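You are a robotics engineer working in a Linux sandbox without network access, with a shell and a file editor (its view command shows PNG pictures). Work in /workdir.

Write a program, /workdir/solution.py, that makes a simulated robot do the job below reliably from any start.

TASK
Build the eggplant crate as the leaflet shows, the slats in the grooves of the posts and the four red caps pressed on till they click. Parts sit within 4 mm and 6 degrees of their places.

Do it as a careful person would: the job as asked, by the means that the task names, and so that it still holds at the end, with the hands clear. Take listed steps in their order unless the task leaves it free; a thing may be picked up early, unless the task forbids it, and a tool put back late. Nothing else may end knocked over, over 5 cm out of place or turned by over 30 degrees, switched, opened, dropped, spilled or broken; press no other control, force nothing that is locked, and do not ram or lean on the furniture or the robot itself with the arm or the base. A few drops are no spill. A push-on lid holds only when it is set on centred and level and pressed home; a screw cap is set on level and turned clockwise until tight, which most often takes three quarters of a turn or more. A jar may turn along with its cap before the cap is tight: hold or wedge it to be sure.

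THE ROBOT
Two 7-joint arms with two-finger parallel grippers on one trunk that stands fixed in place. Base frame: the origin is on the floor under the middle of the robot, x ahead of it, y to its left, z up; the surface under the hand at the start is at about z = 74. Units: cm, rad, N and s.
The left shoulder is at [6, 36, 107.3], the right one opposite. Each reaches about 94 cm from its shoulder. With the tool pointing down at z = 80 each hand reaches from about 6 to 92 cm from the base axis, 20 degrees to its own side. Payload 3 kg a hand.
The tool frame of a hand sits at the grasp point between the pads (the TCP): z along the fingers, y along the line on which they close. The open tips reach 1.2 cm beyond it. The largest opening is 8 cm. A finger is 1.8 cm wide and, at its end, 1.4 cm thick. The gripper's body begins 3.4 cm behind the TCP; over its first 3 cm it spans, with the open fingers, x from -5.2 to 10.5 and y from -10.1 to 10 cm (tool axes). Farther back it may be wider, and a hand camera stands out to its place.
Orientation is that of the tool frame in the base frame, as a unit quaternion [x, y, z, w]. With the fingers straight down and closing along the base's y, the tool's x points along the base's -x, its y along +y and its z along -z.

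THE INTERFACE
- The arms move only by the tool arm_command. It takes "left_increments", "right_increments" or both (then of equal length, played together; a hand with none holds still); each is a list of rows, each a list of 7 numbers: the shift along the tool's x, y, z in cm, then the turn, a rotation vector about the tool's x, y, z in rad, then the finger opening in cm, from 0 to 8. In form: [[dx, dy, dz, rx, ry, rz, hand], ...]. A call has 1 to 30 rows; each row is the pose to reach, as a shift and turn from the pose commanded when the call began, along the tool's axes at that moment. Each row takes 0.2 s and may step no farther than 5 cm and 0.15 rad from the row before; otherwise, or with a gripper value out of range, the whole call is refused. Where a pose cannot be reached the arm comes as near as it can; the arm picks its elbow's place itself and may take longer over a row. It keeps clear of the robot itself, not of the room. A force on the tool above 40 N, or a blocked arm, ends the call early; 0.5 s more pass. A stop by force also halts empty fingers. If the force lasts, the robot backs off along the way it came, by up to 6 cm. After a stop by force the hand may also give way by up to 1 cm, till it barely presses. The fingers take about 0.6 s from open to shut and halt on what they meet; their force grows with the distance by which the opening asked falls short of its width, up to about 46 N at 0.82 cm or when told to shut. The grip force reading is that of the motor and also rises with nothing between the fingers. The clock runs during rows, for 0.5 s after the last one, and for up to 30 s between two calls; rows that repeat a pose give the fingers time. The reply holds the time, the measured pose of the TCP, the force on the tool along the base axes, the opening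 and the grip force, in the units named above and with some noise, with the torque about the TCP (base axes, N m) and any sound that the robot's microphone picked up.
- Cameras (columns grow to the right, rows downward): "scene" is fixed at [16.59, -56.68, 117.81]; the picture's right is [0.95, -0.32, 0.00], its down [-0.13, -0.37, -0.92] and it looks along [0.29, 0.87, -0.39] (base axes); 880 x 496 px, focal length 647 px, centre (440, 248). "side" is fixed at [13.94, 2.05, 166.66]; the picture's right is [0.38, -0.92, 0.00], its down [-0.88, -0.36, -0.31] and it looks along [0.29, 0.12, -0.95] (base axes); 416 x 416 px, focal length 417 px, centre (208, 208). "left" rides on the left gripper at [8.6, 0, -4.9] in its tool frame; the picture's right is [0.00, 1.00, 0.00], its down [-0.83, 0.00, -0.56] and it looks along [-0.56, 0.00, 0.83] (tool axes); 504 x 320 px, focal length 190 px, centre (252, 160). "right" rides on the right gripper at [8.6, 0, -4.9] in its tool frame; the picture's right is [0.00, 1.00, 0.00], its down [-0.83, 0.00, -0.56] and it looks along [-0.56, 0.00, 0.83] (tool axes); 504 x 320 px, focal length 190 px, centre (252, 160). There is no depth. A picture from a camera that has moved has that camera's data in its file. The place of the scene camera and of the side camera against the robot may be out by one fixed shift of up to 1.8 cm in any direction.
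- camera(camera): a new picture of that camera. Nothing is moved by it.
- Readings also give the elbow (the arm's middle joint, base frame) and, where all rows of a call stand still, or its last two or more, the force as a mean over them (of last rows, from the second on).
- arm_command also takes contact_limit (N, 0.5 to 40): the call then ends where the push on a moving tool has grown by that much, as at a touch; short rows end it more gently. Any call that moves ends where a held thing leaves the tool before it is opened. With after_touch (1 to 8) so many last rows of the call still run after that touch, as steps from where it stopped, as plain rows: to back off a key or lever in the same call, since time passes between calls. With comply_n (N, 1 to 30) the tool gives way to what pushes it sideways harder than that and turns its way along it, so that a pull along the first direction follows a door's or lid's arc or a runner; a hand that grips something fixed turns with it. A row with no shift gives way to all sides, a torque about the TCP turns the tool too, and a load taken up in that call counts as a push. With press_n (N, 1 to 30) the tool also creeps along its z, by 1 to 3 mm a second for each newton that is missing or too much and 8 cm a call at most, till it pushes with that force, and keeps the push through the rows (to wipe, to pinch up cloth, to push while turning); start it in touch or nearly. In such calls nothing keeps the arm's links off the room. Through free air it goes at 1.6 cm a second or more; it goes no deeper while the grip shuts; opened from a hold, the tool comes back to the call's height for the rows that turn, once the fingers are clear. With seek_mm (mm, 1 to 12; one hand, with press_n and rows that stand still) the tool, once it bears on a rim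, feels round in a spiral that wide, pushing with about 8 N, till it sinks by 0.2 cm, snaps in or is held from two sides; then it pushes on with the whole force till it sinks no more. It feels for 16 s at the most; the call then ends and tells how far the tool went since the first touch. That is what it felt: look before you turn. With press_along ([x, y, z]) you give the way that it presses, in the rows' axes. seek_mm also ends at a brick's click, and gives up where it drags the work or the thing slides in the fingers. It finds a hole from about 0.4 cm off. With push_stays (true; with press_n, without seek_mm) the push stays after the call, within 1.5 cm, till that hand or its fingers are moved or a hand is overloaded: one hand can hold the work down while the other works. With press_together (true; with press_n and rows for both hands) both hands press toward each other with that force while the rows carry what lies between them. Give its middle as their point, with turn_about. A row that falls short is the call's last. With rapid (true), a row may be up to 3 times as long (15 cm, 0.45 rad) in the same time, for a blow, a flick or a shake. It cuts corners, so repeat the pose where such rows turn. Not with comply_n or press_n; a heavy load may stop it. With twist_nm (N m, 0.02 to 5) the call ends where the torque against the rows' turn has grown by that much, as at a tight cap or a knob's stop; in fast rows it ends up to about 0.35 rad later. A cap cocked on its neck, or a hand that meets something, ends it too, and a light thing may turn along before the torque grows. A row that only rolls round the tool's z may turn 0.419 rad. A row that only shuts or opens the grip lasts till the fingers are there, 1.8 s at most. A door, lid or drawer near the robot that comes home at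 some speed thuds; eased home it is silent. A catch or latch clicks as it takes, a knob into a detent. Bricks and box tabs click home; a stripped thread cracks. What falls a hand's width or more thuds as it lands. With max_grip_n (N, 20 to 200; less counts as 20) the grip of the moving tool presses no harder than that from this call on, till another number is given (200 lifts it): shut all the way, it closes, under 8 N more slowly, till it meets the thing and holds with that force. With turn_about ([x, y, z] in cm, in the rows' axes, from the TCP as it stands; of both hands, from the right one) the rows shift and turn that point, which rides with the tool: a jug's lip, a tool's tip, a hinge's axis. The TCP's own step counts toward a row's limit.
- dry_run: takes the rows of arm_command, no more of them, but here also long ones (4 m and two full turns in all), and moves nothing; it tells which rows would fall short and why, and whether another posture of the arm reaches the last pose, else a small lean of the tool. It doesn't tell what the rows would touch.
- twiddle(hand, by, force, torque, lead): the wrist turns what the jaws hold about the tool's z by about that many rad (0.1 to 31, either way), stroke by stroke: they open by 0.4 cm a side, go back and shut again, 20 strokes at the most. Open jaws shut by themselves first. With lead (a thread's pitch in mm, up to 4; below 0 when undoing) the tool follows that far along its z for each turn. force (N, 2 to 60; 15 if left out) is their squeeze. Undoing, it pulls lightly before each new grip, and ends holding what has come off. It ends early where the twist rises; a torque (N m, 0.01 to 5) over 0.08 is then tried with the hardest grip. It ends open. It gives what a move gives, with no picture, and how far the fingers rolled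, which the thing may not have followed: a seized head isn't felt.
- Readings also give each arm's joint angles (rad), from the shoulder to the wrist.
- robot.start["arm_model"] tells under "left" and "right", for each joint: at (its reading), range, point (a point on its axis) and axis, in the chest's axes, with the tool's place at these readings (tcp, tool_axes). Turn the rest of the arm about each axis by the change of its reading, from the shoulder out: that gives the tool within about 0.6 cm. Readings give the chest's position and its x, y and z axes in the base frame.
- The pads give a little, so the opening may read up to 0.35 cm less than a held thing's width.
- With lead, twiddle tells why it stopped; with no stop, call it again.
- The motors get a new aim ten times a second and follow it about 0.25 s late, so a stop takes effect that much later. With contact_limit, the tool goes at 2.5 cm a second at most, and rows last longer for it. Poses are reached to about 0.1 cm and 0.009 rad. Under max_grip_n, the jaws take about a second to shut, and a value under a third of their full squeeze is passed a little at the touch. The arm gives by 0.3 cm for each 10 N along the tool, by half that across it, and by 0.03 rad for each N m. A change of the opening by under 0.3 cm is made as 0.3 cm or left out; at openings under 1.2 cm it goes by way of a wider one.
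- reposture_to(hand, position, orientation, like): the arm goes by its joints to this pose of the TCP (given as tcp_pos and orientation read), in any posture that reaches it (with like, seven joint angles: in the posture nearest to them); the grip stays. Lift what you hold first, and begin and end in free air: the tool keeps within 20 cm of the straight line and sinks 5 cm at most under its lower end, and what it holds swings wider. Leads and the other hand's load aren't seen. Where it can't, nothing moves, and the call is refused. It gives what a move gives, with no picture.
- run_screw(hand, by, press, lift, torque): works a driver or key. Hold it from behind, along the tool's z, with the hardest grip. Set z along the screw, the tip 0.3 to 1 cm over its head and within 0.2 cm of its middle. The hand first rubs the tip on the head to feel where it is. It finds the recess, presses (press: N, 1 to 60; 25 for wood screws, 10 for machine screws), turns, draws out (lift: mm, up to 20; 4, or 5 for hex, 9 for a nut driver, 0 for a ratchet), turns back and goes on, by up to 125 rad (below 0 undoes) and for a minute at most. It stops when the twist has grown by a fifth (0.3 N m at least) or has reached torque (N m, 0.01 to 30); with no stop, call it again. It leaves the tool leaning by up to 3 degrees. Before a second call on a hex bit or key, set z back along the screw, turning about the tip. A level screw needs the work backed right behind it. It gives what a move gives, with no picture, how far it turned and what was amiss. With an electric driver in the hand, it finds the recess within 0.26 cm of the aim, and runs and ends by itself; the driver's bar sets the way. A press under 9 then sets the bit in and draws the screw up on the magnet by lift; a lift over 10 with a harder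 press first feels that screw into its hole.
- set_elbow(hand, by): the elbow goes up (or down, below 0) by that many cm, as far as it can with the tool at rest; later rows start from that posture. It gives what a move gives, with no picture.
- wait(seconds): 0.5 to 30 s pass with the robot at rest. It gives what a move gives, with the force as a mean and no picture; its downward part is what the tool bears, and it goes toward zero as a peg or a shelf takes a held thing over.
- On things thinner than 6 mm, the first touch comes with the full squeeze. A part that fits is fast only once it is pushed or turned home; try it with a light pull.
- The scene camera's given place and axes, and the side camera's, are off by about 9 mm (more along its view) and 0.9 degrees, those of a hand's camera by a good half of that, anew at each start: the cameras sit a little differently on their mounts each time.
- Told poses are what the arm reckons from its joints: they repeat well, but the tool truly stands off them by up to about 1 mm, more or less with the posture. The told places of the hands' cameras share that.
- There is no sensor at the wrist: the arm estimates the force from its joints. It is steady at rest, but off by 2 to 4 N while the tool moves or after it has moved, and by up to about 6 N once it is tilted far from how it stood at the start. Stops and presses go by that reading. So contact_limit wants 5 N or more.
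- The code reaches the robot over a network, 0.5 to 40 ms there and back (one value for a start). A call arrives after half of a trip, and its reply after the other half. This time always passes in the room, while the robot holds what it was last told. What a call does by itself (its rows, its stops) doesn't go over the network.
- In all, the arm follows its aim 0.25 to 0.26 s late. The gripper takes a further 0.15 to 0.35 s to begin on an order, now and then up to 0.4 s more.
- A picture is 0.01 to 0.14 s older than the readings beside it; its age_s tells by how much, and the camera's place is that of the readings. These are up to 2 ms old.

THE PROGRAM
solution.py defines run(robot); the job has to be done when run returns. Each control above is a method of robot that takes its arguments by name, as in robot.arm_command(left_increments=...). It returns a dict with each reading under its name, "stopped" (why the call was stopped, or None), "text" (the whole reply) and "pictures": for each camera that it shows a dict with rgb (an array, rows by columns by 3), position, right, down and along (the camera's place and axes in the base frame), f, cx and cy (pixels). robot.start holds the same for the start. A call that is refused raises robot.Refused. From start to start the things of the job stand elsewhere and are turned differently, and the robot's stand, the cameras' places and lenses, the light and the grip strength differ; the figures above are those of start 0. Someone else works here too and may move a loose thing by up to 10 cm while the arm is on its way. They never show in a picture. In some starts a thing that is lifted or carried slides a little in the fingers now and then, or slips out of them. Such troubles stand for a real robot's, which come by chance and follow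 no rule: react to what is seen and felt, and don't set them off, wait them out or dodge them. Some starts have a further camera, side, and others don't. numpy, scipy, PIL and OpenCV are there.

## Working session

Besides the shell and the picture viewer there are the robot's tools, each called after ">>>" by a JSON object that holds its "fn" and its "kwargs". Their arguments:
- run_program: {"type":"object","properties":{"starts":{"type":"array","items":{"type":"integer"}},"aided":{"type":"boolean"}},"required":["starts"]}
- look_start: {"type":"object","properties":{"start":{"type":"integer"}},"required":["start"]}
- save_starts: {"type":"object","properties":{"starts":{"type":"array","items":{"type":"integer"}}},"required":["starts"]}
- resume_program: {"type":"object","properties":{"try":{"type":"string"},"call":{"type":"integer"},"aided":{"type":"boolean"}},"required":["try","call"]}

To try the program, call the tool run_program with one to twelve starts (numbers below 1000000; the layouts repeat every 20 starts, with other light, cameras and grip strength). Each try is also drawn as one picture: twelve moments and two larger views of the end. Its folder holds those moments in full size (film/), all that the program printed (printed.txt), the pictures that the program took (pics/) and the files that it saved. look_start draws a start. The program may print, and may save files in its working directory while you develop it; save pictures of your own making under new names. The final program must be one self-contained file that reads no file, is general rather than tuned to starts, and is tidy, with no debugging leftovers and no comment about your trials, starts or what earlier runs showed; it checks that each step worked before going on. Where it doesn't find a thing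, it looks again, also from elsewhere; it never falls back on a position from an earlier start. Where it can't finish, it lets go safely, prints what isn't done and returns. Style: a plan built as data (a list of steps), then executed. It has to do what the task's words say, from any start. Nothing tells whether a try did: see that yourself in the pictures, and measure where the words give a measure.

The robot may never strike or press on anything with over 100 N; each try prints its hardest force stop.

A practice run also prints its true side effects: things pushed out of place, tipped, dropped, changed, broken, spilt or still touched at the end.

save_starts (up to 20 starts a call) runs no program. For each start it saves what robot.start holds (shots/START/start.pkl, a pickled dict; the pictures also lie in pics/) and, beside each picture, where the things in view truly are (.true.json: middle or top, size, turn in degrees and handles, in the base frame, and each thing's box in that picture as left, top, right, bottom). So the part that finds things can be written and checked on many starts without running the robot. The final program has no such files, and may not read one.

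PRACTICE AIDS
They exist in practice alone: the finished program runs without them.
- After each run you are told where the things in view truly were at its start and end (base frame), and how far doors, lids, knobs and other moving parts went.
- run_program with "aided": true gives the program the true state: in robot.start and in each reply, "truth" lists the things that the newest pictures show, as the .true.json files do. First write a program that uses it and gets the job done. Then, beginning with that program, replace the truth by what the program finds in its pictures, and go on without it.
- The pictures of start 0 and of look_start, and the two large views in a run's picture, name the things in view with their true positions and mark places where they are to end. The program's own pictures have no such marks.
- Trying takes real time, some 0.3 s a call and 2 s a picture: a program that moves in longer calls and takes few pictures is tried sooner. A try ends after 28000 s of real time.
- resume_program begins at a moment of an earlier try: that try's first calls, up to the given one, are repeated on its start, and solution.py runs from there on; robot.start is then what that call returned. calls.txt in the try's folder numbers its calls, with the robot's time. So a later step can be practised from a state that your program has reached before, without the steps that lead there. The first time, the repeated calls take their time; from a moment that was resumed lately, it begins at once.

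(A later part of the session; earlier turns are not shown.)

```bash
cd /workdir && ls && wc -l parts/*.py && cat hooks.py | head -120
```

```text
base_exp.py
build.py
core.py
dev.py
e21.py
e22.py
e23.py
e24.py
e25.py
e26.py
ed.py
exp1.py
exp2.py
fix3.pkl
hooks.py
lg.py
lg.sh
log.txt
mksnap.py
mont.py
old_job.py
parts
parts_020
parts_022
pics
plan_view.py
replay.py
runs
shots
slips.py
sm.py
smoke.py
solution.py
src
start0
t1.py
t10.py
t11.py
t12.py
t13.py
t14.py
t15.py
t16.py
t17.py
t18.py
t19.py
t2.py
t20.py
t21.py
t22.py
t23.py
t3.py
t30.py
t31.py
t32.py
t33.py
t34.py
t35.py
t36.py
t37.py
t38.py
t39.py
t39b.py
t4.py
t40.py
t41.py
t42.py
t43.py
t44.py
t45.py
t46.py
t47.py
t48.py
t49.py
t5.py
t50.py
t51.py
t52.py
t53.py
t54.py
t55.py
t56.py
t57.py
t58.py
t59.py
t6.py
t60.py
t61.py
t62.py
t63.py
t64.py
t65.py
t66.py
t7.py
t8.py
t9.py
v
   154 parts/a_geometry.py
   141 parts/b_kit.py
   332 parts/c_vision.py
   123 parts/d_search.py
   410 parts/e_arm.py
   248 parts/f_plan.py
   805 parts/g_job.py
  2213 total
# ---- development hooks
import pickle, time, traceback, io, zlib
LOG=open('log.txt','w')
def say(*a):
    print(*a,file=LOG,flush=True)
def P(T): 
    import warnings
    with warnings.catch_warnings():
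        warnings.simplefilter('ignore');a=Rotation.from_matrix(T[:3,:3]).as_euler('ZYX',degrees=True)
    return '(%.2f %.2f %.2f|%.1f %.1f %.1f)'%(*T[:3,3],*a)
def D(T):
    d=untwist(T);return '[%.2f %.2f %.2f|%.1f %.1f %.1f]'%(*d[:3],*np.degrees(d[3:]))
class Recorder:
    def __init__(s,robot): s.robot=robot;s.start=robot.start;s.tape=[];s.Refused=getattr(robot,'Refused',Exception)
    def __getattr__(s,name):
        def call(**kw):
            drop=name=='arm_command' and ARMED[0] is not None and 'left_increments' in kw
            if drop:
                rows=kw['left_increments'];k=min(ARMED[0],len(rows)-3);ARMED[0]=None;rows=[list(x) for x in rows[:k+3]]
                for x in rows[k:]: x[6]=JOB[0].left.width+0.45
                kw=dict(kw,left_increments=rows)
            r=getattr(s.robot,name)(**kw)
            if drop: r=dict(r,text=r['text']+'\nINJECTED: the held thing left the tool',left_grip_width=r['left_grip_width'])
            s.tape.append((name,kw,r));return r
        return call
REC=[None];ARMED=[None];DROPS=dict(p={},most=0,salt=0);RNG=[None]
_follow=Arm.follow
def follow(self,poses,opening):
    if self.load and self.side=='left' and DROPS['most']>0 and len(poses)>10 and not JOB[0].__dict__.get('tidying') and RNG[0].random()<DROPS['p'].get(self.load.kind,0):
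        DROPS['most']-=1;ARMED[0]=1+int(RNG[0].exponential(3.5)) if RNG[0].random()<0.85 else int(RNG[0].random()*len(poses));say('NOTE drop',self.load.kind,'row',ARMED[0],'of',len(poses))
    return _follow(self,poses,opening)
Arm.follow=follow
_move=Arm.move
def move(self,poses,opening=None,**kw):
    ok=_move(self,poses,opening,**kw);r=self.reply;s=self.side
    extra=[l for l in r['text'].split('\n') if not l.startswith(('left_','right_','chest','clock','left joints','right joints','hardest','stops so','truth'))]
    say('  #%d %s'%(len(REC[0].tape),s[0]),P(frame(self.pose[:3,:3]@DOWN,self.pose[:3,3])),'err',np.round(self.pose[:3,3]-poses[-1][:3,3],2).tolist(),'w',self.width,'F',r.get(s+'_mean force',r[s+'_ft_force']),'ey %.0f'%r[s+'_elbow'][1],kw or '',' | '.join(extra)[:400])
    return ok
Arm.move=move
_swing=Arm.swing
def swing(self,tool,postures):
    j=self.joints
    try: _swing(self,tool,postures)
    finally: say('  #%d swing'%len(REC[0].tape),self.side,len(postures),j[:3].round(1).tolist(),'->',self.joints[:3].round(1).tolist(),'ey %.0f'%self.elbow[1],'NOTE leant'*('leant' in self.reply['text']))
Arm.swing=swing
_fit=fit
def fit(views,groups,scenery,reaches=(4,3,2,2),lens=None,far=0):
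    _fit(views,groups,scenery,reaches,lens,far)
    if QUIET[0]: return
    for g in groups:
        say('     fit #%d'%len(REC[0].tape),g.things[0].kind,len(g.things),'v%d'%len(views),P(g.things[0].pose),'d',D(inv(g.origin)@g.pivot),'sup %.2f %.0f'%support(views,g.things,scenery),'lens '+D(lens.error) if lens else '')
QUIET=[False]
_best=Job.best_of
def best_of(self,views,thing,poses,*a,**k):
    QUIET[0]=True;r=_best(self,views,thing,poses,*a,**k);QUIET[0]=False
    say('     best',thing[0].kind,P(thing[0].pose),'d',D(inv(poses[0])@thing[0].pose),'%.2f'%r);return r
Job.best_of=best_of
_choose=Job.choose
def choose(self,parts,seats,any_grip=False):
    t=time.time();r=_choose(self,parts,seats,any_grip);self.tidying=any_grip
    if r[1] is None: say('   NOTE choose: none' if any_grip else '   choose: none',[(p.kind,P(p.pose)) for p in parts if any_grip]);return r
    g=r[2];say('   NOTE'*any_grip+'   choose %.1f'%r[0],r.seat.name,'w%.1f'%g.width,'rough'*int(not g.firm),'shallow'*int(g.shallow),r[1].kind,P(r[1].pose),'at',np.round(coordinates(r[1].pose@g.approach),0).astype(int).tolist(),'put',np.round(coordinates(self.seat_pose(r.seat)@r.twirl@g.tool),0).astype(int).tolist(),'open',g.opening,'%.1fs'%(time.time()-t));return r
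Job.choose=choose
def wrap_step(name):
    f=getattr(Job,name)
    def g(self,*a,**k):
        if name=='survey' and self.surveyed or name=='fit_part' and a[0].name in self.seated: return
        say('==',name,*[getattr(x,'name',getattr(x,'kind','')) for x in a],'#%d'%len(REC[0].tape),'t %.0f'%(time.time()-T0));JOB[0]=self
        n=[i for i,s in enumerate(PLAN0) if s[0]==name and s==(name,*a)]
        if n and n[0] not in STEP: STEP.append(n[0]);dump_state(self,('/tmp/' if type(REC[0].robot).__name__=='Fake' else '')+'state_%02d_call%d.pkl'%(n[0],len(REC[0].tape)+CALL0))
        try:
            r=f(self,*a,**k)
            if name=='take_stock':
                dump_state(self,'stock_call%d.pkl'%(len(REC[0].tape)+CALL0));say('   NOTE stock: missing',self.missing(),'astray',[(p.kind,p.middle.round(1).tolist(),round(lean_of(p.pose))) for p in self.parts if self.astray(p)])
            return r
        except Trouble as e: say('!! Trouble in',name,e);raise
    setattr(Job,name,g)
STEP=[];CALL0=0;RESUME=None
class PK(pickle.Pickler):
    def persistent_id(s,o):
        if isinstance(o,type) and o.__name__ in ('Thing','Arm','Lens','Chain','Job','Seat','Group','Vice'): return ('c',o.__name__)
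        if isinstance(o,Shape): return ('s',[k for k in SHAPES if SHAPES[k] is o][0])
        if isinstance(o,Recorder): return ('r',0)
        if isinstance(o,View): return ('n',0)
class UP_(pickle.Unpickler):
    def persistent_load(s,p): return globals()[p[1]] if p[0]=='c' else SHAPES[p[1]] if p[0]=='s' else REC[0] if p[0]=='r' else None
def dump_state(job,name):
    with open(name,'wb') as f: PK(f).dump(job)
def load_state(name):
    with open(name,'rb') as f: return UP_(f).load()
NAMES={'floor':'crate floor','post':'corner post','cap':'corner cap'}
_look=Arm.look
def look(self):
    v=_look(self);r=REC[0].tape[-1][2];j=JOB[0];tr=r.get('truth') if isinstance(r,dict) else None
    if j:
        T=j.things();SNAPS[len(REC[0].tape)]=dict(side=self.side,lens=self.lens.error.copy(),width=self.width,hold=j.left.hold.copy(),load=T.index(j.left.load) if j.left.load else None,other=(self.other.pose,self.other.width),things=[(t.kind,t.pose.copy()) for t in T],wall=j.wall)
    if tr and j and any(t.kind=='cap' for t in j.parts):
        out=[]
        for t in (tr['things'] if isinstance(tr,dict) else tr):
            c=[x for x in j.things() if NAMES.get(x.kind,x.kind)==t['name']]
            if not c: continue
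            x=min(c,key=lambda x:np.linalg.norm(x.middle-t['centre']));d=np.array(t['centre'])-x.middle
            if x is j.left.load and self is j.left: out.append('LOAD d%s tilt %s/%.1f'%(np.round(d@v.tool[:3,:3],2).tolist(),t['tilt'],lean_of(x.pose)))
            elif np.linalg.norm(d)>0.45 and x not in (j.left.load,j.right.load) and all(np.linalg.norm(np.subtract(t['centre'],o))>0.5 for o in TOLD): TOLD.append(t['centre']);out.append('OFF %s %s d%s tilt %s'%(t['name'],t['centre'],d.round(1).tolist(),t['tilt']))
        if out: say('     truth #%d'%len(REC[0].tape),'; '.join(out))
    return v
Arm.look=look
SNAPS={};TOLD=[];PLAN0=list(PLAN);NEW={};JOB=[None];T0=time.time()
for n in {s[0] for s in PLAN}|{'take_stock','drag','unbuild','shift_rack','pull_away','shift_divider','slide','recover','hand_over'}: wrap_step(n)
_run=run
def run(robot):
    REC[0]=rec=Recorder(robot);RNG[0]=np.random.default_rng((int(np.sum(robot.start['pictures']['left']['rgb'][::7,::7])) if (robot.start.get('pictures') or {}).get('left') else 0)+DROPS['salt'])
    if RESUME:
        import base64
        job=UP_(io.BytesIO(zlib.decompress(base64.b64decode(RESUME[1])))).load()
        job.left.chain.wall=job.right.chain.wall=job.wall
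        job.homes=job.homes or {job.fixtures[k]:job.fixtures[k].pose for k in('long rack','short rack')}
        def init(self,robot):
            self.__dict__.update({**dict(edge=44,asides=itertools.cycle((0,-1,1)),surveyed=True,level=TABLE),**job.__dict__})
        Job.__init__=init
```

```bash
cd /workdir && sed -n 1,420p parts/g_job.py
```

```text
# ------------------------------------------------------------------ knowing what is where

IN_RACK = (0.2, 0.2, 0.03, 0.02, 0.02, 0.05)
IN_SOCKET = (0.06, 0.06, 0.01, 0.005, 0.005, 0.04)
AS_GRIPPED = (0.5, 0.05, 0.5, 0.005, 0.012, 0.01)
IN_HAND = (0.5, 0.05, 0.5, 0.005, 0.1, 0.01)
IN_HAND_ROUGHLY = (0.5, 0.2, 0.5, 0.2, 0.1, 0.1)
ON_TABLE = (1.0, 1.0, 0.02, 0.005, 0.005, 0.2)
LOOSE = (0.5, 0.5, 0.5, 0.15, 0.15, 0.15)
FREE = (0.3, 0.3, 0.3, 0.05, 0.05, 0.05)
STILL = (0.1, 0.1, 0.1, 0.01, 0.01, 0.01)

PARKED = tool_pose(42, -42, 106, 50, -10)
HIGH_UP = [tool_pose(44, 18, 110, 0, 20), tool_pose(60, 18, 110, 0, 15)]
HOVER = 2.2                             # a load is measured this far over where it first meets its seat
ALL_ROUND = ((0, 10), (65, 20), (-60, 5), (-120, 10), (-180, 25))


class Scene:
    """The two arms, and what they have seen."""

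    def __init__(self, robot):
        self.wall = np.array([0, 1.0, 52.0])        # its normal, and how far it is from the origin
        self.left, self.right = Arm(robot, 'left', self.wall), Arm(robot, 'right', self.wall)
        self.left.other, self.right.other = self.right, self.left
        self.fixtures = {}          # floor, racks and leaflet by kind
        self.parts = []
        self.base = {}              # part -> the floor or rack that it stands in
        self.homes = {}             # slat rack -> where it stood at first
        self.seated = {}            # seat's name -> part
        self.edge = 45.0            # the x at which the table begins
        self.asides = itertools.cycle((0, -1, 1))       # a look that is repeated is taken from elsewhere
        self.level = TABLE          # the height that the hands keep above, higher while parts may lie anywhere
        self.surveyed = False

    def things(self, without=()):
        return [thing for thing in [*self.fixtures.values(), *self.parts] if thing not in without]

    def relief(self, *without):
        vice = [self.right.hand] if self.right.load else []
        return Relief(self.things((*without, self.left.load)) + vice, self.wall, self.level)

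    def with_contents(self, thing):
        return [thing] + [part for part in self.parts if self.base.get(part) is thing]

    def missing(self):
        return [kind for kind, (count, _) in KIT.items() for _ in range(count - sum(part.kind == kind for part in self.parts))]

    def in_crate(self, part):
        return (abs(apply(inv(self.fixtures['floor'].pose) @ part.pose, part.shape.points)[:, :2]) < (10.7, 7.4)).all(1).any()

    def on_table(self, points):
        """Whether something with these points lies safely on the free part of the table."""
        return points[:, 0].mean() > self.edge + 3 and 0 < (self.wall[2] - points[:, :2] @ self.wall[:2]).min() < WORK_WIDTH

    def astray(self, part):
        """Whether a part is anywhere but in a rack, in its seat or, if it is a cap, upright beside the crate."""
        return part not in self.base and (part.kind != 'cap' or lean_of(part.pose) > 10 or self.in_crate(part))

    def seat_pose(self, seat):
        """Where the seat is now: slats and caps go by the posts as these truly stand."""
        pose = self.fixtures[seat.base].pose @ seat.pose if seat.base else seat.pose
        posts = [self.seated[name].pose for name in seat.posts if name in self.seated]
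        if len(posts) == 1 and seat.kind == 'cap':
            return posts[0] @ shift(z=POST_HEIGHT - CAP_DEPTH)
        if len(posts) == 2:
            a, b = (apply(inv(pose) @ post, (0, 0, POST_HEIGHT)) for post in posts)
            return pose @ upright(*(a + b)[:2] / 2, 0, np.degrees(np.arctan((b - a)[1] / (b - a)[0])))
        return pose

    def sits_in(self, part, seat):
        middle = shift(*part.shape.middle)
        gaps = [apart(self.seat_pose(seat) @ twirl @ middle, part.pose @ middle) for twirl in seat.turns]
        return part.kind == seat.kind and any(distance < 0.35 and angle < 5.5 for distance, angle in gaps)

    # ---- looking

    def view_of(self, arm, point, distance, yaw, pitch):
        """A picture of the point from about this far and this way round, or None if the hand can't get there."""
        relief, axes = self.relief(), tool_pose(0, 0, 0, yaw, pitch)
        goal = shift(*(point - apply(axes @ MOUNT, (0, 0, distance)))) @ axes
        hand, inward = arm.outline(8), unit(np.array([50, 20 * arm.sign]) - goal[:2, 3])
        for way in range(0, 15, 2):
            pose = shift(*way * inward) @ goal
            pose = raised(pose, max(relief.rise(apply(pose, hand), 2.5) + 2.5, 0))
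            if arm.ease(pose) > 0.2 and relief.wall_gap(apply(pose, hand)) > 2.5 and arm.get_to(pose, relief, 8):
                return arm.look()
        return None

    def views_of(self, arm, point, distance, angles=ALL_ROUND, aside=0):
        return [view for view in [self.view_of(arm, point, distance, yaw + 20 * aside, pitch) for yaw, pitch in angles] if view]

    def watch(self):
        """Brings the right hand's camera to where it sees the left hand's load from the side."""
        arm, relief, load = self.right, self.relief(), self.left.load
        options = []
        for yaw, distance in itertools.product(range(0, 111, 10), (22, 25, 28, 31, 35)):
            axes = tool_pose(0, 0, 0, yaw, -35)
            pose = shift(*(load.middle - 1.5 * UP - apply(axes @ MOUNT, (0, 0, distance)))) @ axes
            options.append((distance / (abs(axes[:3, 0] @ self.left.pose[:3, 1]) + 0.3) + 0.05 * abs(yaw - 70), pose))
        with suppress(Trouble):
            for _, pose in sorted(options, key=lambda option: option[0]) if not arm.load else ():
                roomy = arm.ease(pose) > 0.2 and relief.rise(apply(pose, arm.outline(8)), 1.5) < -2
                if roomy and arm.gap_to_other([raised(pose, z) for z in (0, 5, 10)], 8) > 3 and arm.get_to(pose, relief, 8, berth=2.5):
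                    return

    def best_of(self, views, things, poses, play, reaches=(3, 2), far=0, pivot=None):
        """Fits things as one body, starting with the first at each of the poses; keeps the fit that the views bear out best."""
        pivot = shift(*things[0].shape.middle * (play in (LOOSE, FREE, STILL))) if pivot is None else pivot
        group, tried = Group(things, play, things[0].pose @ pivot), []
        for pose in poses:
            group.move_to(pose @ pivot)
            group.origin = group.pivot
            fit(views, [group], self.things(), reaches, far=far)
            share, length = support(views, things, self.things(), creases=True)
            share *= play != LOOSE or things[0].kind not in KIT or self.lies_free(things[0])
            tried.append(((share - 0.6) * length if share > 0.6 else share - 1, share, group.pivot))
        _, share, pose = max(tried, key=lambda result: result[0])
        group.move_to(pose)
        return share

    def refine(self, views, part):
        """Measures a part in its rack; a post may face any of four ways."""
        turns = QUARTERS if part.kind == 'post' else (0,)
        return self.best_of(views, [part], [part.pose @ turn('z', angle) for angle in turns], IN_RACK)

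    def locate(self, views, fixture):
        """Measures the floor or a rack with what stands in it, and tries round about if it isn't where it was thought to be."""
        things, pose = self.with_contents(fixture), fixture.pose
        share = self.best_of(views, things, [pose], STANDING, (4, 4, 3, 2), 8)
        for enough, steps in ((0.68, (0, -1.5, 1.5)), (0.45, range(-9, 10, 3))):
            if share < enough:
                poses = [shift(x, y) @ pose @ turn('z', yaw) for x in steps for y in steps for yaw in (0, -8, 8)]
                share = self.best_of(views, things, [fixture.pose] + poses, STANDING, (4, 3, 2), 12)

    def track(self, views, fixture):
        things = self.with_contents(fixture)
        fit(views, [Group(things, STANDING)], self.things(), (4, 3, 2), far=8)
        if support(views, things, self.things())[0] < 0.5:
            self.locate(views, fixture)
        if support(views, things, self.things())[0] < 0.5:
            raise Trouble(f'the {fixture.kind} is not where it was')

    def stands_flat(self, fixture):
        """Whether a look shows that the floor or a rack still stands on the table."""
        things, before = self.with_contents(fixture), fixture.pose
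        share = self.best_of([self.left.look()], things, [before], LOOSE, (6, 4, 3, 2), 10)
        risen = apply(fixture.pose, fixture.shape.corners)[:, 2].max() - apply(before, fixture.shape.corners)[:, 2].max()
        Group(things, RIGID).move_to(before)
        return share > 0.55 and risen < 0.8

    def side_view(self, fixture):
        """A picture from the right hand, with its camera's place set by the fixture."""
        view = self.right.look()
        view.lens = copy.copy(view.lens)
        fit([view], [Group(self.with_contents(fixture), RIGID)], self.things(), (4, 3, 2), view.lens, 6)
        return view

    def measure_load(self, own, side, firm):
        """Measures how the load sits in the fingers, from the hand's own view and from the side."""
        arm = self.left
        part, pivot, play = arm.load, inv(arm.hold), IN_HAND if firm else IN_HAND_ROUGHLY
        if self.best_of([own, side], [part], [part.pose], AS_GRIPPED if firm else play, (3, 2), 0, pivot) < 0.8:
            slides = [turn(axis, angle) for axis in ('y' if firm else 'xy') for angle in (0, *range(-51, 52, 6))]
            slides += [shift(x, 0, z) for x in (-0.6, 0, 0.6) for z in (-0.6, 0, 0.6)]
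            first = part.pose
            self.best_of([own, side], [part], [own.tool @ slide @ arm.hold for slide in slides], play, (4, 3, 2), 8, pivot)
            self.best_of([own, side], [part], [first, part.pose], AS_GRIPPED if firm else play, (3, 2), 0, pivot)
        arm.hold = inv(own.tool) @ part.pose

    # ---- the first look round

    def survey(self):
        if self.surveyed:
            return
        self.right.go(PARKED)
        self.right.trail, self.parts, self.base, views, aside = [], [], {}, [], next(self.asides)
        for pose in HIGH_UP:
            self.left.go(shift(y=7 * aside) @ pose, opening=8)
            views.append(self.left.look())
        self.find_fixtures(views)
        floor = self.fixtures['floor']
        views += self.views_of(self.left, floor.pose[:3, 3], 22, ((0, 0), (70, 25), (-90, 0), (-180, 25), (-135, 0), (-45, 30)))
        for kind in RACKS:
            views += self.views_of(self.left, self.fixtures[kind].pose[:3, 3], 24, [(-20, 15)])
        if calibrate(views, [Group([floor], STANDING)], self.things()) < 0.7:
            raise Trouble('the floor cannot be made out')
        for kind in RACKS:
            self.locate(views, self.fixtures[kind])
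        fit(views, [Group([self.fixtures['leaflet']], (2, 2, 0.05, 0.001, 0.02, 0.1))], self.things(), (8, 6, 4, 3))
        for part in self.parts:
            self.refine(views, part)
        overhead = Overhead(views)
        self.wall[:], self.edge = overhead.wall(self.fixtures['long rack'].pose[1, 3] + 5), overhead.near_edge()
        self.homes = {self.fixtures[kind]: self.fixtures[kind].pose for kind in ('long rack', 'short rack')}
        self.find_caps(views)
        self.calibrate_right()
        self.surveyed = True

    def calibrate_right(self):
        rack = self.fixtures['short rack']
        self.left.travel(tool_pose(42, 34, 104), self.relief())
        views = self.views_of(self.right, rack.pose[:3, 3], 24, ((0, 0), (130, 20), (70, -20)))
        groups = [Group(self.with_contents(self.fixtures[kind]), RIGID) for kind in ('short rack', 'floor')]
        calibrate(views, groups, self.things())
        self.right.retrace()

    def find_fixtures(self, views):
        overhead = Overhead(views)
        free = np.ones(overhead.grid.shape[:2], bool)
        for kind, look in LOOKS.items():
            allowed = free
            if kind == 'leaflet':
                way = overhead.grid - self.fixtures['floor'].pose[:2, 3]
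                allowed = (way[..., 0] > 5) & (way[..., 0] < 35) & (abs(way[..., 1]) < 25)
            _, pose = overhead.search(look, allowed, 1)[0]
            self.fixtures[kind] = Thing(kind, pose)
            free = free & (np.linalg.norm(overhead.grid - pose[:2, 3], axis=2) > 10)
            for held, place in RACKS.get(kind, []):
                self.parts.append(Thing(held, pose @ place))
                self.base[self.parts[-1]] = self.fixtures[kind]
        self.wall[:] = overhead.wall(self.fixtures['long rack'].pose[1, 3] + 5)

    def find_caps(self, views):
        """Finds the caps that stand on the table or on the plate of the posts' rack by their colour."""
        leaflet = self.fixtures['leaflet']
        for view in views:
            _, _, stats, centres = cv2.connectedComponentsWithStats((colours(view)['red'] > 0.5).astype(np.uint8))
            for area, centre in zip(stats[1:, cv2.CC_STAT_AREA], centres[1:]):
                spot = view.on_level(centre, TABLE + 1.2)
                size = area * (apply(inv(view.pose), spot)[2] / view.focal) ** 2
                caps = [part for part in self.parts if part.kind == 'cap']
                if not 4 < size < 30 or view.covered(spot[None], [leaflet])[0] or any(np.linalg.norm(cap.middle - spot) < 2.6 for cap in caps):
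                    continue
                cap = Thing('cap', np.eye(4))
                if self.best_of(views, [cap], [upright(*spot[:2], TABLE + 0.1, yaw) for yaw in (0, 30, 60)], LOOSE, (8, 6, 4, 3, 2)) > 0.55:
                    self.settle(views, cap)
                    self.parts.append(cap)

    def settle(self, views, cap):
        """Sets a cap that stands nearly upright level on what is under it, unless the views speak against that."""
        if lean_of(cap.pose) < 12:
            leaning, share = cap.pose, support(views, [cap], self.things(), creases=True)[0]
            under = Relief(self.things([cap]), self.wall).rise(np.array([[*cap.pose[:2, 3], 0]]), 0)
            if self.best_of(views, [cap], [upright(*cap.pose[:2, 3], under, yaw_of(cap.pose))], STANDING) < share - 0.06 and lean_of(leaning) > 5:
                cap.pose = leaning

    # ---- looking again after a mishap

    def take_stock(self):
        """Checks that all is still where it was, and finds again what isn't."""
        arm, spot, aside = self.left, np.r_[self.left.pose[:2, 3], TABLE + 2], next(self.asides) if self.missing() else 0
        arm.go(raised(arm.aim, np.clip(104 - arm.aim[2, 3], 0, 6)), 1.5)
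        self.right.retrace()
        self.level = TABLE + 14
        views = self.views_of(arm, spot, 26)
        for pose in HIGH_UP[:0 if self.right.load else 2]:
            arm.travel(pose, self.relief(), 8)
            views.append(arm.look())
        self.drop_absent(views)
        for fixture in [None, *(self.fixtures[kind] for kind in ('floor', *RACKS))]:
            if self.missing():
                more = self.views_of(arm, fixture.middle, 28, aside=aside) if fixture else []
                self.search(more + views[-2:] if more else views)
        self.level = TABLE
        for part in [part for part in self.parts if part not in self.base and part is not self.right.load]:
            if self.astray(part):
                self.inspect(part)

    def drop_absent(self, views):
        """Measures floor and racks anew, and forgets the parts that aren't where they were."""
        for kind in ('floor', *RACKS):
            self.locate(views, self.fixtures[kind])
        for part in [part for part in self.parts if part is not self.right.load]:
            before, middle = part.pose, shift(*part.shape.middle)
            leans = (0, -10, 10) if self.base.get(part) in self.homes else (0,)
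            share = self.best_of(views, [part], [before @ turn('x', lean) for lean in leans], FREE)
            distance, angle = apart(before @ middle, part.pose @ middle)
            part.pose = before
            if share < 0.62 or distance > 0.35 or angle > 6:
                self.forget(part)

    def note_seated(self, views, part, seat):
        self.base[part], in_crate = self.fixtures[seat.base], seat in SEATS
        if in_crate:
            self.seated[seat.name] = part
        pose = min((self.seat_pose(seat) @ twirl for twirl in seat.turns), key=lambda pose: apart(pose, part.pose)[1])
        self.best_of(views, [part], [pose if part.kind == 'post' else self.seat_pose(seat)], IN_SOCKET if in_crate else IN_RACK)

    def note_loose(self, part):
        self.base.pop(part, None)
        self.seated = {name: other for name, other in self.seated.items() if other is not part}

    def forget(self, part):
        self.parts.remove(part)
        self.note_loose(part)

    def search(self, views):
        """Searches the views for the missing parts; if there are several, each once more with the others in their places."""
        wanted = [Thing(kind, np.eye(4)) for kind in self.missing()]
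        for part in wanted * min(len(wanted), 2):
            poses = [part.pose] if part in self.parts else []
            self.parts = [other for other in self.parts if other is not part]
            poses += self.vacancies(part) + poses_along(edge_cloud(views, self.things(), KIT[part.kind][1]), part.kind, self.things())
            if poses and self.best_of(views, [part], poses, LOOSE, (4, 3, 2, 2)) > 0.55 and self.orient(views, part) > 0.68:
                self.parts.append(part)
                if part.kind == 'cap':
                    self.settle(views, part)

    def vacancies(self, part, within=np.inf):
        """The poses of the empty seats in the crate that the part could be in, as far as they are this near to it."""
        seats = [seat for seat in SEATS if seat.kind == part.kind and seat.name not in self.seated and set(seat.posts) <= set(self.seated)]
        return [pose for pose in map(self.seat_pose, seats) if np.linalg.norm(apply(pose, part.shape.middle) - part.middle) < within
                and overlap(part.shape, pose, self.things([part])) < 0.4]

    def orient(self, views, part):
        return self.best_of(views, [part], [part.pose @ twirl for twirl in MISTAKABLE[part.kind]], LOOSE, (3, 3, 2))

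    def lies_free(self, part):
        return overlap(part.shape, part.pose, self.things([part])) < 0.4

    def inspect(self, part):
        """Measures a stray part from near by; it may turn out to have fallen into a seat."""
        views = self.views_of(self.left, part.middle, 19)
        self.best_of(views, [part], [part.pose] + self.vacancies(part, 2), LOOSE, (4, 3, 2), 6)
        if self.orient(views, part) < 0.62:
            self.forget(part)
            return
        for seat in SEATS + rack_seats(part.kind):
            if part.kind != 'cap' and seat.name not in self.seated and self.sits_in(part, seat):
                self.note_seated(views, part, seat)


# ------------------------------------------------------------------ the job

Choice = namedtuple('Choice', 'cost part grip seat twirl', defaults=(np.inf, None, None, None, None))


class Job(Scene):
    def __init__(self, robot):
        super().__init__(robot)
        self.misses = []            # tool poses at which taking or setting has failed of late
        self.firm = True            # whether the left hand's load sits square in the fingers

    # ---- choosing

    def failed_before(self, tool):
        """What speaks against a tool pose at or near which things have failed; after twice it isn't tried again."""
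        times = sum(np.exp(-distance / 3 - angle / 15) for distance, angle in (apart(tool, T) for T in self.misses))
        return 8 * times if times < 1.5 else np.inf

    def destination(self, part, grip, seats, relief, limit=np.inf):
        """The best of the seats for a part that is held in this way."""
        best, yaw, corners = Choice(limit), coordinates(part.pose @ grip.tool)[3], hand_shape(round(grip.width + 1.2, 1)).corners
        for seat in [seat for seat in seats if seat.cost < limit and (grip.firm or not seat.base)]:
            pose = self.seat_pose(seat)
            for twirl in seat.turns:
                put = pose @ twirl @ grip.tool
                possible = seat.cost < best.cost and (corners @ put[2, :3]).min() + put[2, 3] + seat.may_fall > TABLE + 0.2
                cost = seat.cost + strain(self.left, put, seat.entry + HOVER) + self.failed_before(put) if possible else np.inf
                if cost < best.cost:
                    cost += abs(wrap(coordinates(put)[3] - yaw)) / 180 + seat.release(relief, put, grip.width + 1.2)[0]
                if cost < best.cost:
                    best = Choice(cost, part, grip, seat, twirl)
        return best

    def choose(self, parts, seats, any_grip=False):
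        """The best way to take one of the parts and bring it to one of the seats."""
        best = Choice()
        for part in parts:
            relief = self.relief(part)
            burden = 10 * relief.buries(part)
            for grip in loose_grips(part, self.relief()) if any_grip else GRIPS[part.kind]:
                if burden + grip.cost >= best.cost:
                    break
                take = part.pose @ grip.approach
                cost = burden + grip.cost + tightness(relief, apply(take, hand_skin(grip.opening)))
                if cost < best.cost and part.shape.depth(apply(grip.tool, BODY_SKIN)).max() < -0.4:
                    cost += strain(self.left, take, 7, 14) + self.failed_before(take)
                    choice = self.destination(part, grip, seats, relief, best.cost - cost) if cost < best.cost else Choice()
                    if choice.part:
                        best = choice._replace(cost=cost + choice.cost)
        return best

    def spare_seats(self, part):
        """Where a part can be put for the time being."""
        relief, seats = self.relief(part), []
        for seat in rack_seats(part.kind):
            points = apply(self.seat_pose(seat), part.shape.points)
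            if self.relief(part, self.fixtures[seat.base]).rise(points, 0.5) < 0 and not (part in self.base and self.sits_in(part, seat)):
                seats.append(seat)
        if part.kind in ('long slat', 'short slat', 'divider') and not self.right.load:
            seats += [Vice(part.kind, roll) for roll in (-90, -60, -120, -30)]
        for spot in relief.free_spots(part.shape.radius + 0.5, self.edge):
            for seat in table_seats(part.kind, spot):
                if part.kind == 'post':
                    again = seat.pose @ tool_pose(0, 0, 8.0, 0, -45)
                    seat.cost += min(tightness(relief, apply(raised(again, 0.6), hand_skin(3.7))) + strain(self.left, again), 12)
                seats.append(seat)
        return seats

    def ways_round(self, start, goal):
        """Two short ways (lists of x, y) from pose to pose that lead round the crate's front rather than over or behind it."""
        floor, ways = self.fixtures['floor'].pose, []
        behind = 0, 4 * np.sign(apply(inv(floor), self.fixtures['leaflet'].middle)[1])
        corners = [apply(floor, (a * 15, b * 12, 0)) for a, b in CORNERS]
        for stops in itertools.chain(*(itertools.permutations(corners, count) for count in range(3))):
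            ends = apply(inv(floor), [start[:3, 3], *stops, goal[:3, 3]])[:, :2]
            legs = [np.linspace(a, b, 30)[:, None] - behind for a, b in zip(ends, ends[1:])]
            over = [(abs(leg) < np.add(CORNER, [(-1, 3), (2, 6)])).all(2).sum(1).mean() for leg in legs]
            ways.append((np.linalg.norm(np.diff(ends, axis=0), axis=1) @ (1 + 2 * np.array(over)), [stop[:2] for stop in stops]))
        return [stops for _, stops in sorted(ways, key=lambda way: way[0])[:2]]

    # ---- taking and setting parts

    def grasp(self, thing, grip):
        """Looks at the thing from just over it and shuts the fingers on it. Gives its pose in the tool frame."""
        arm = self.left
```

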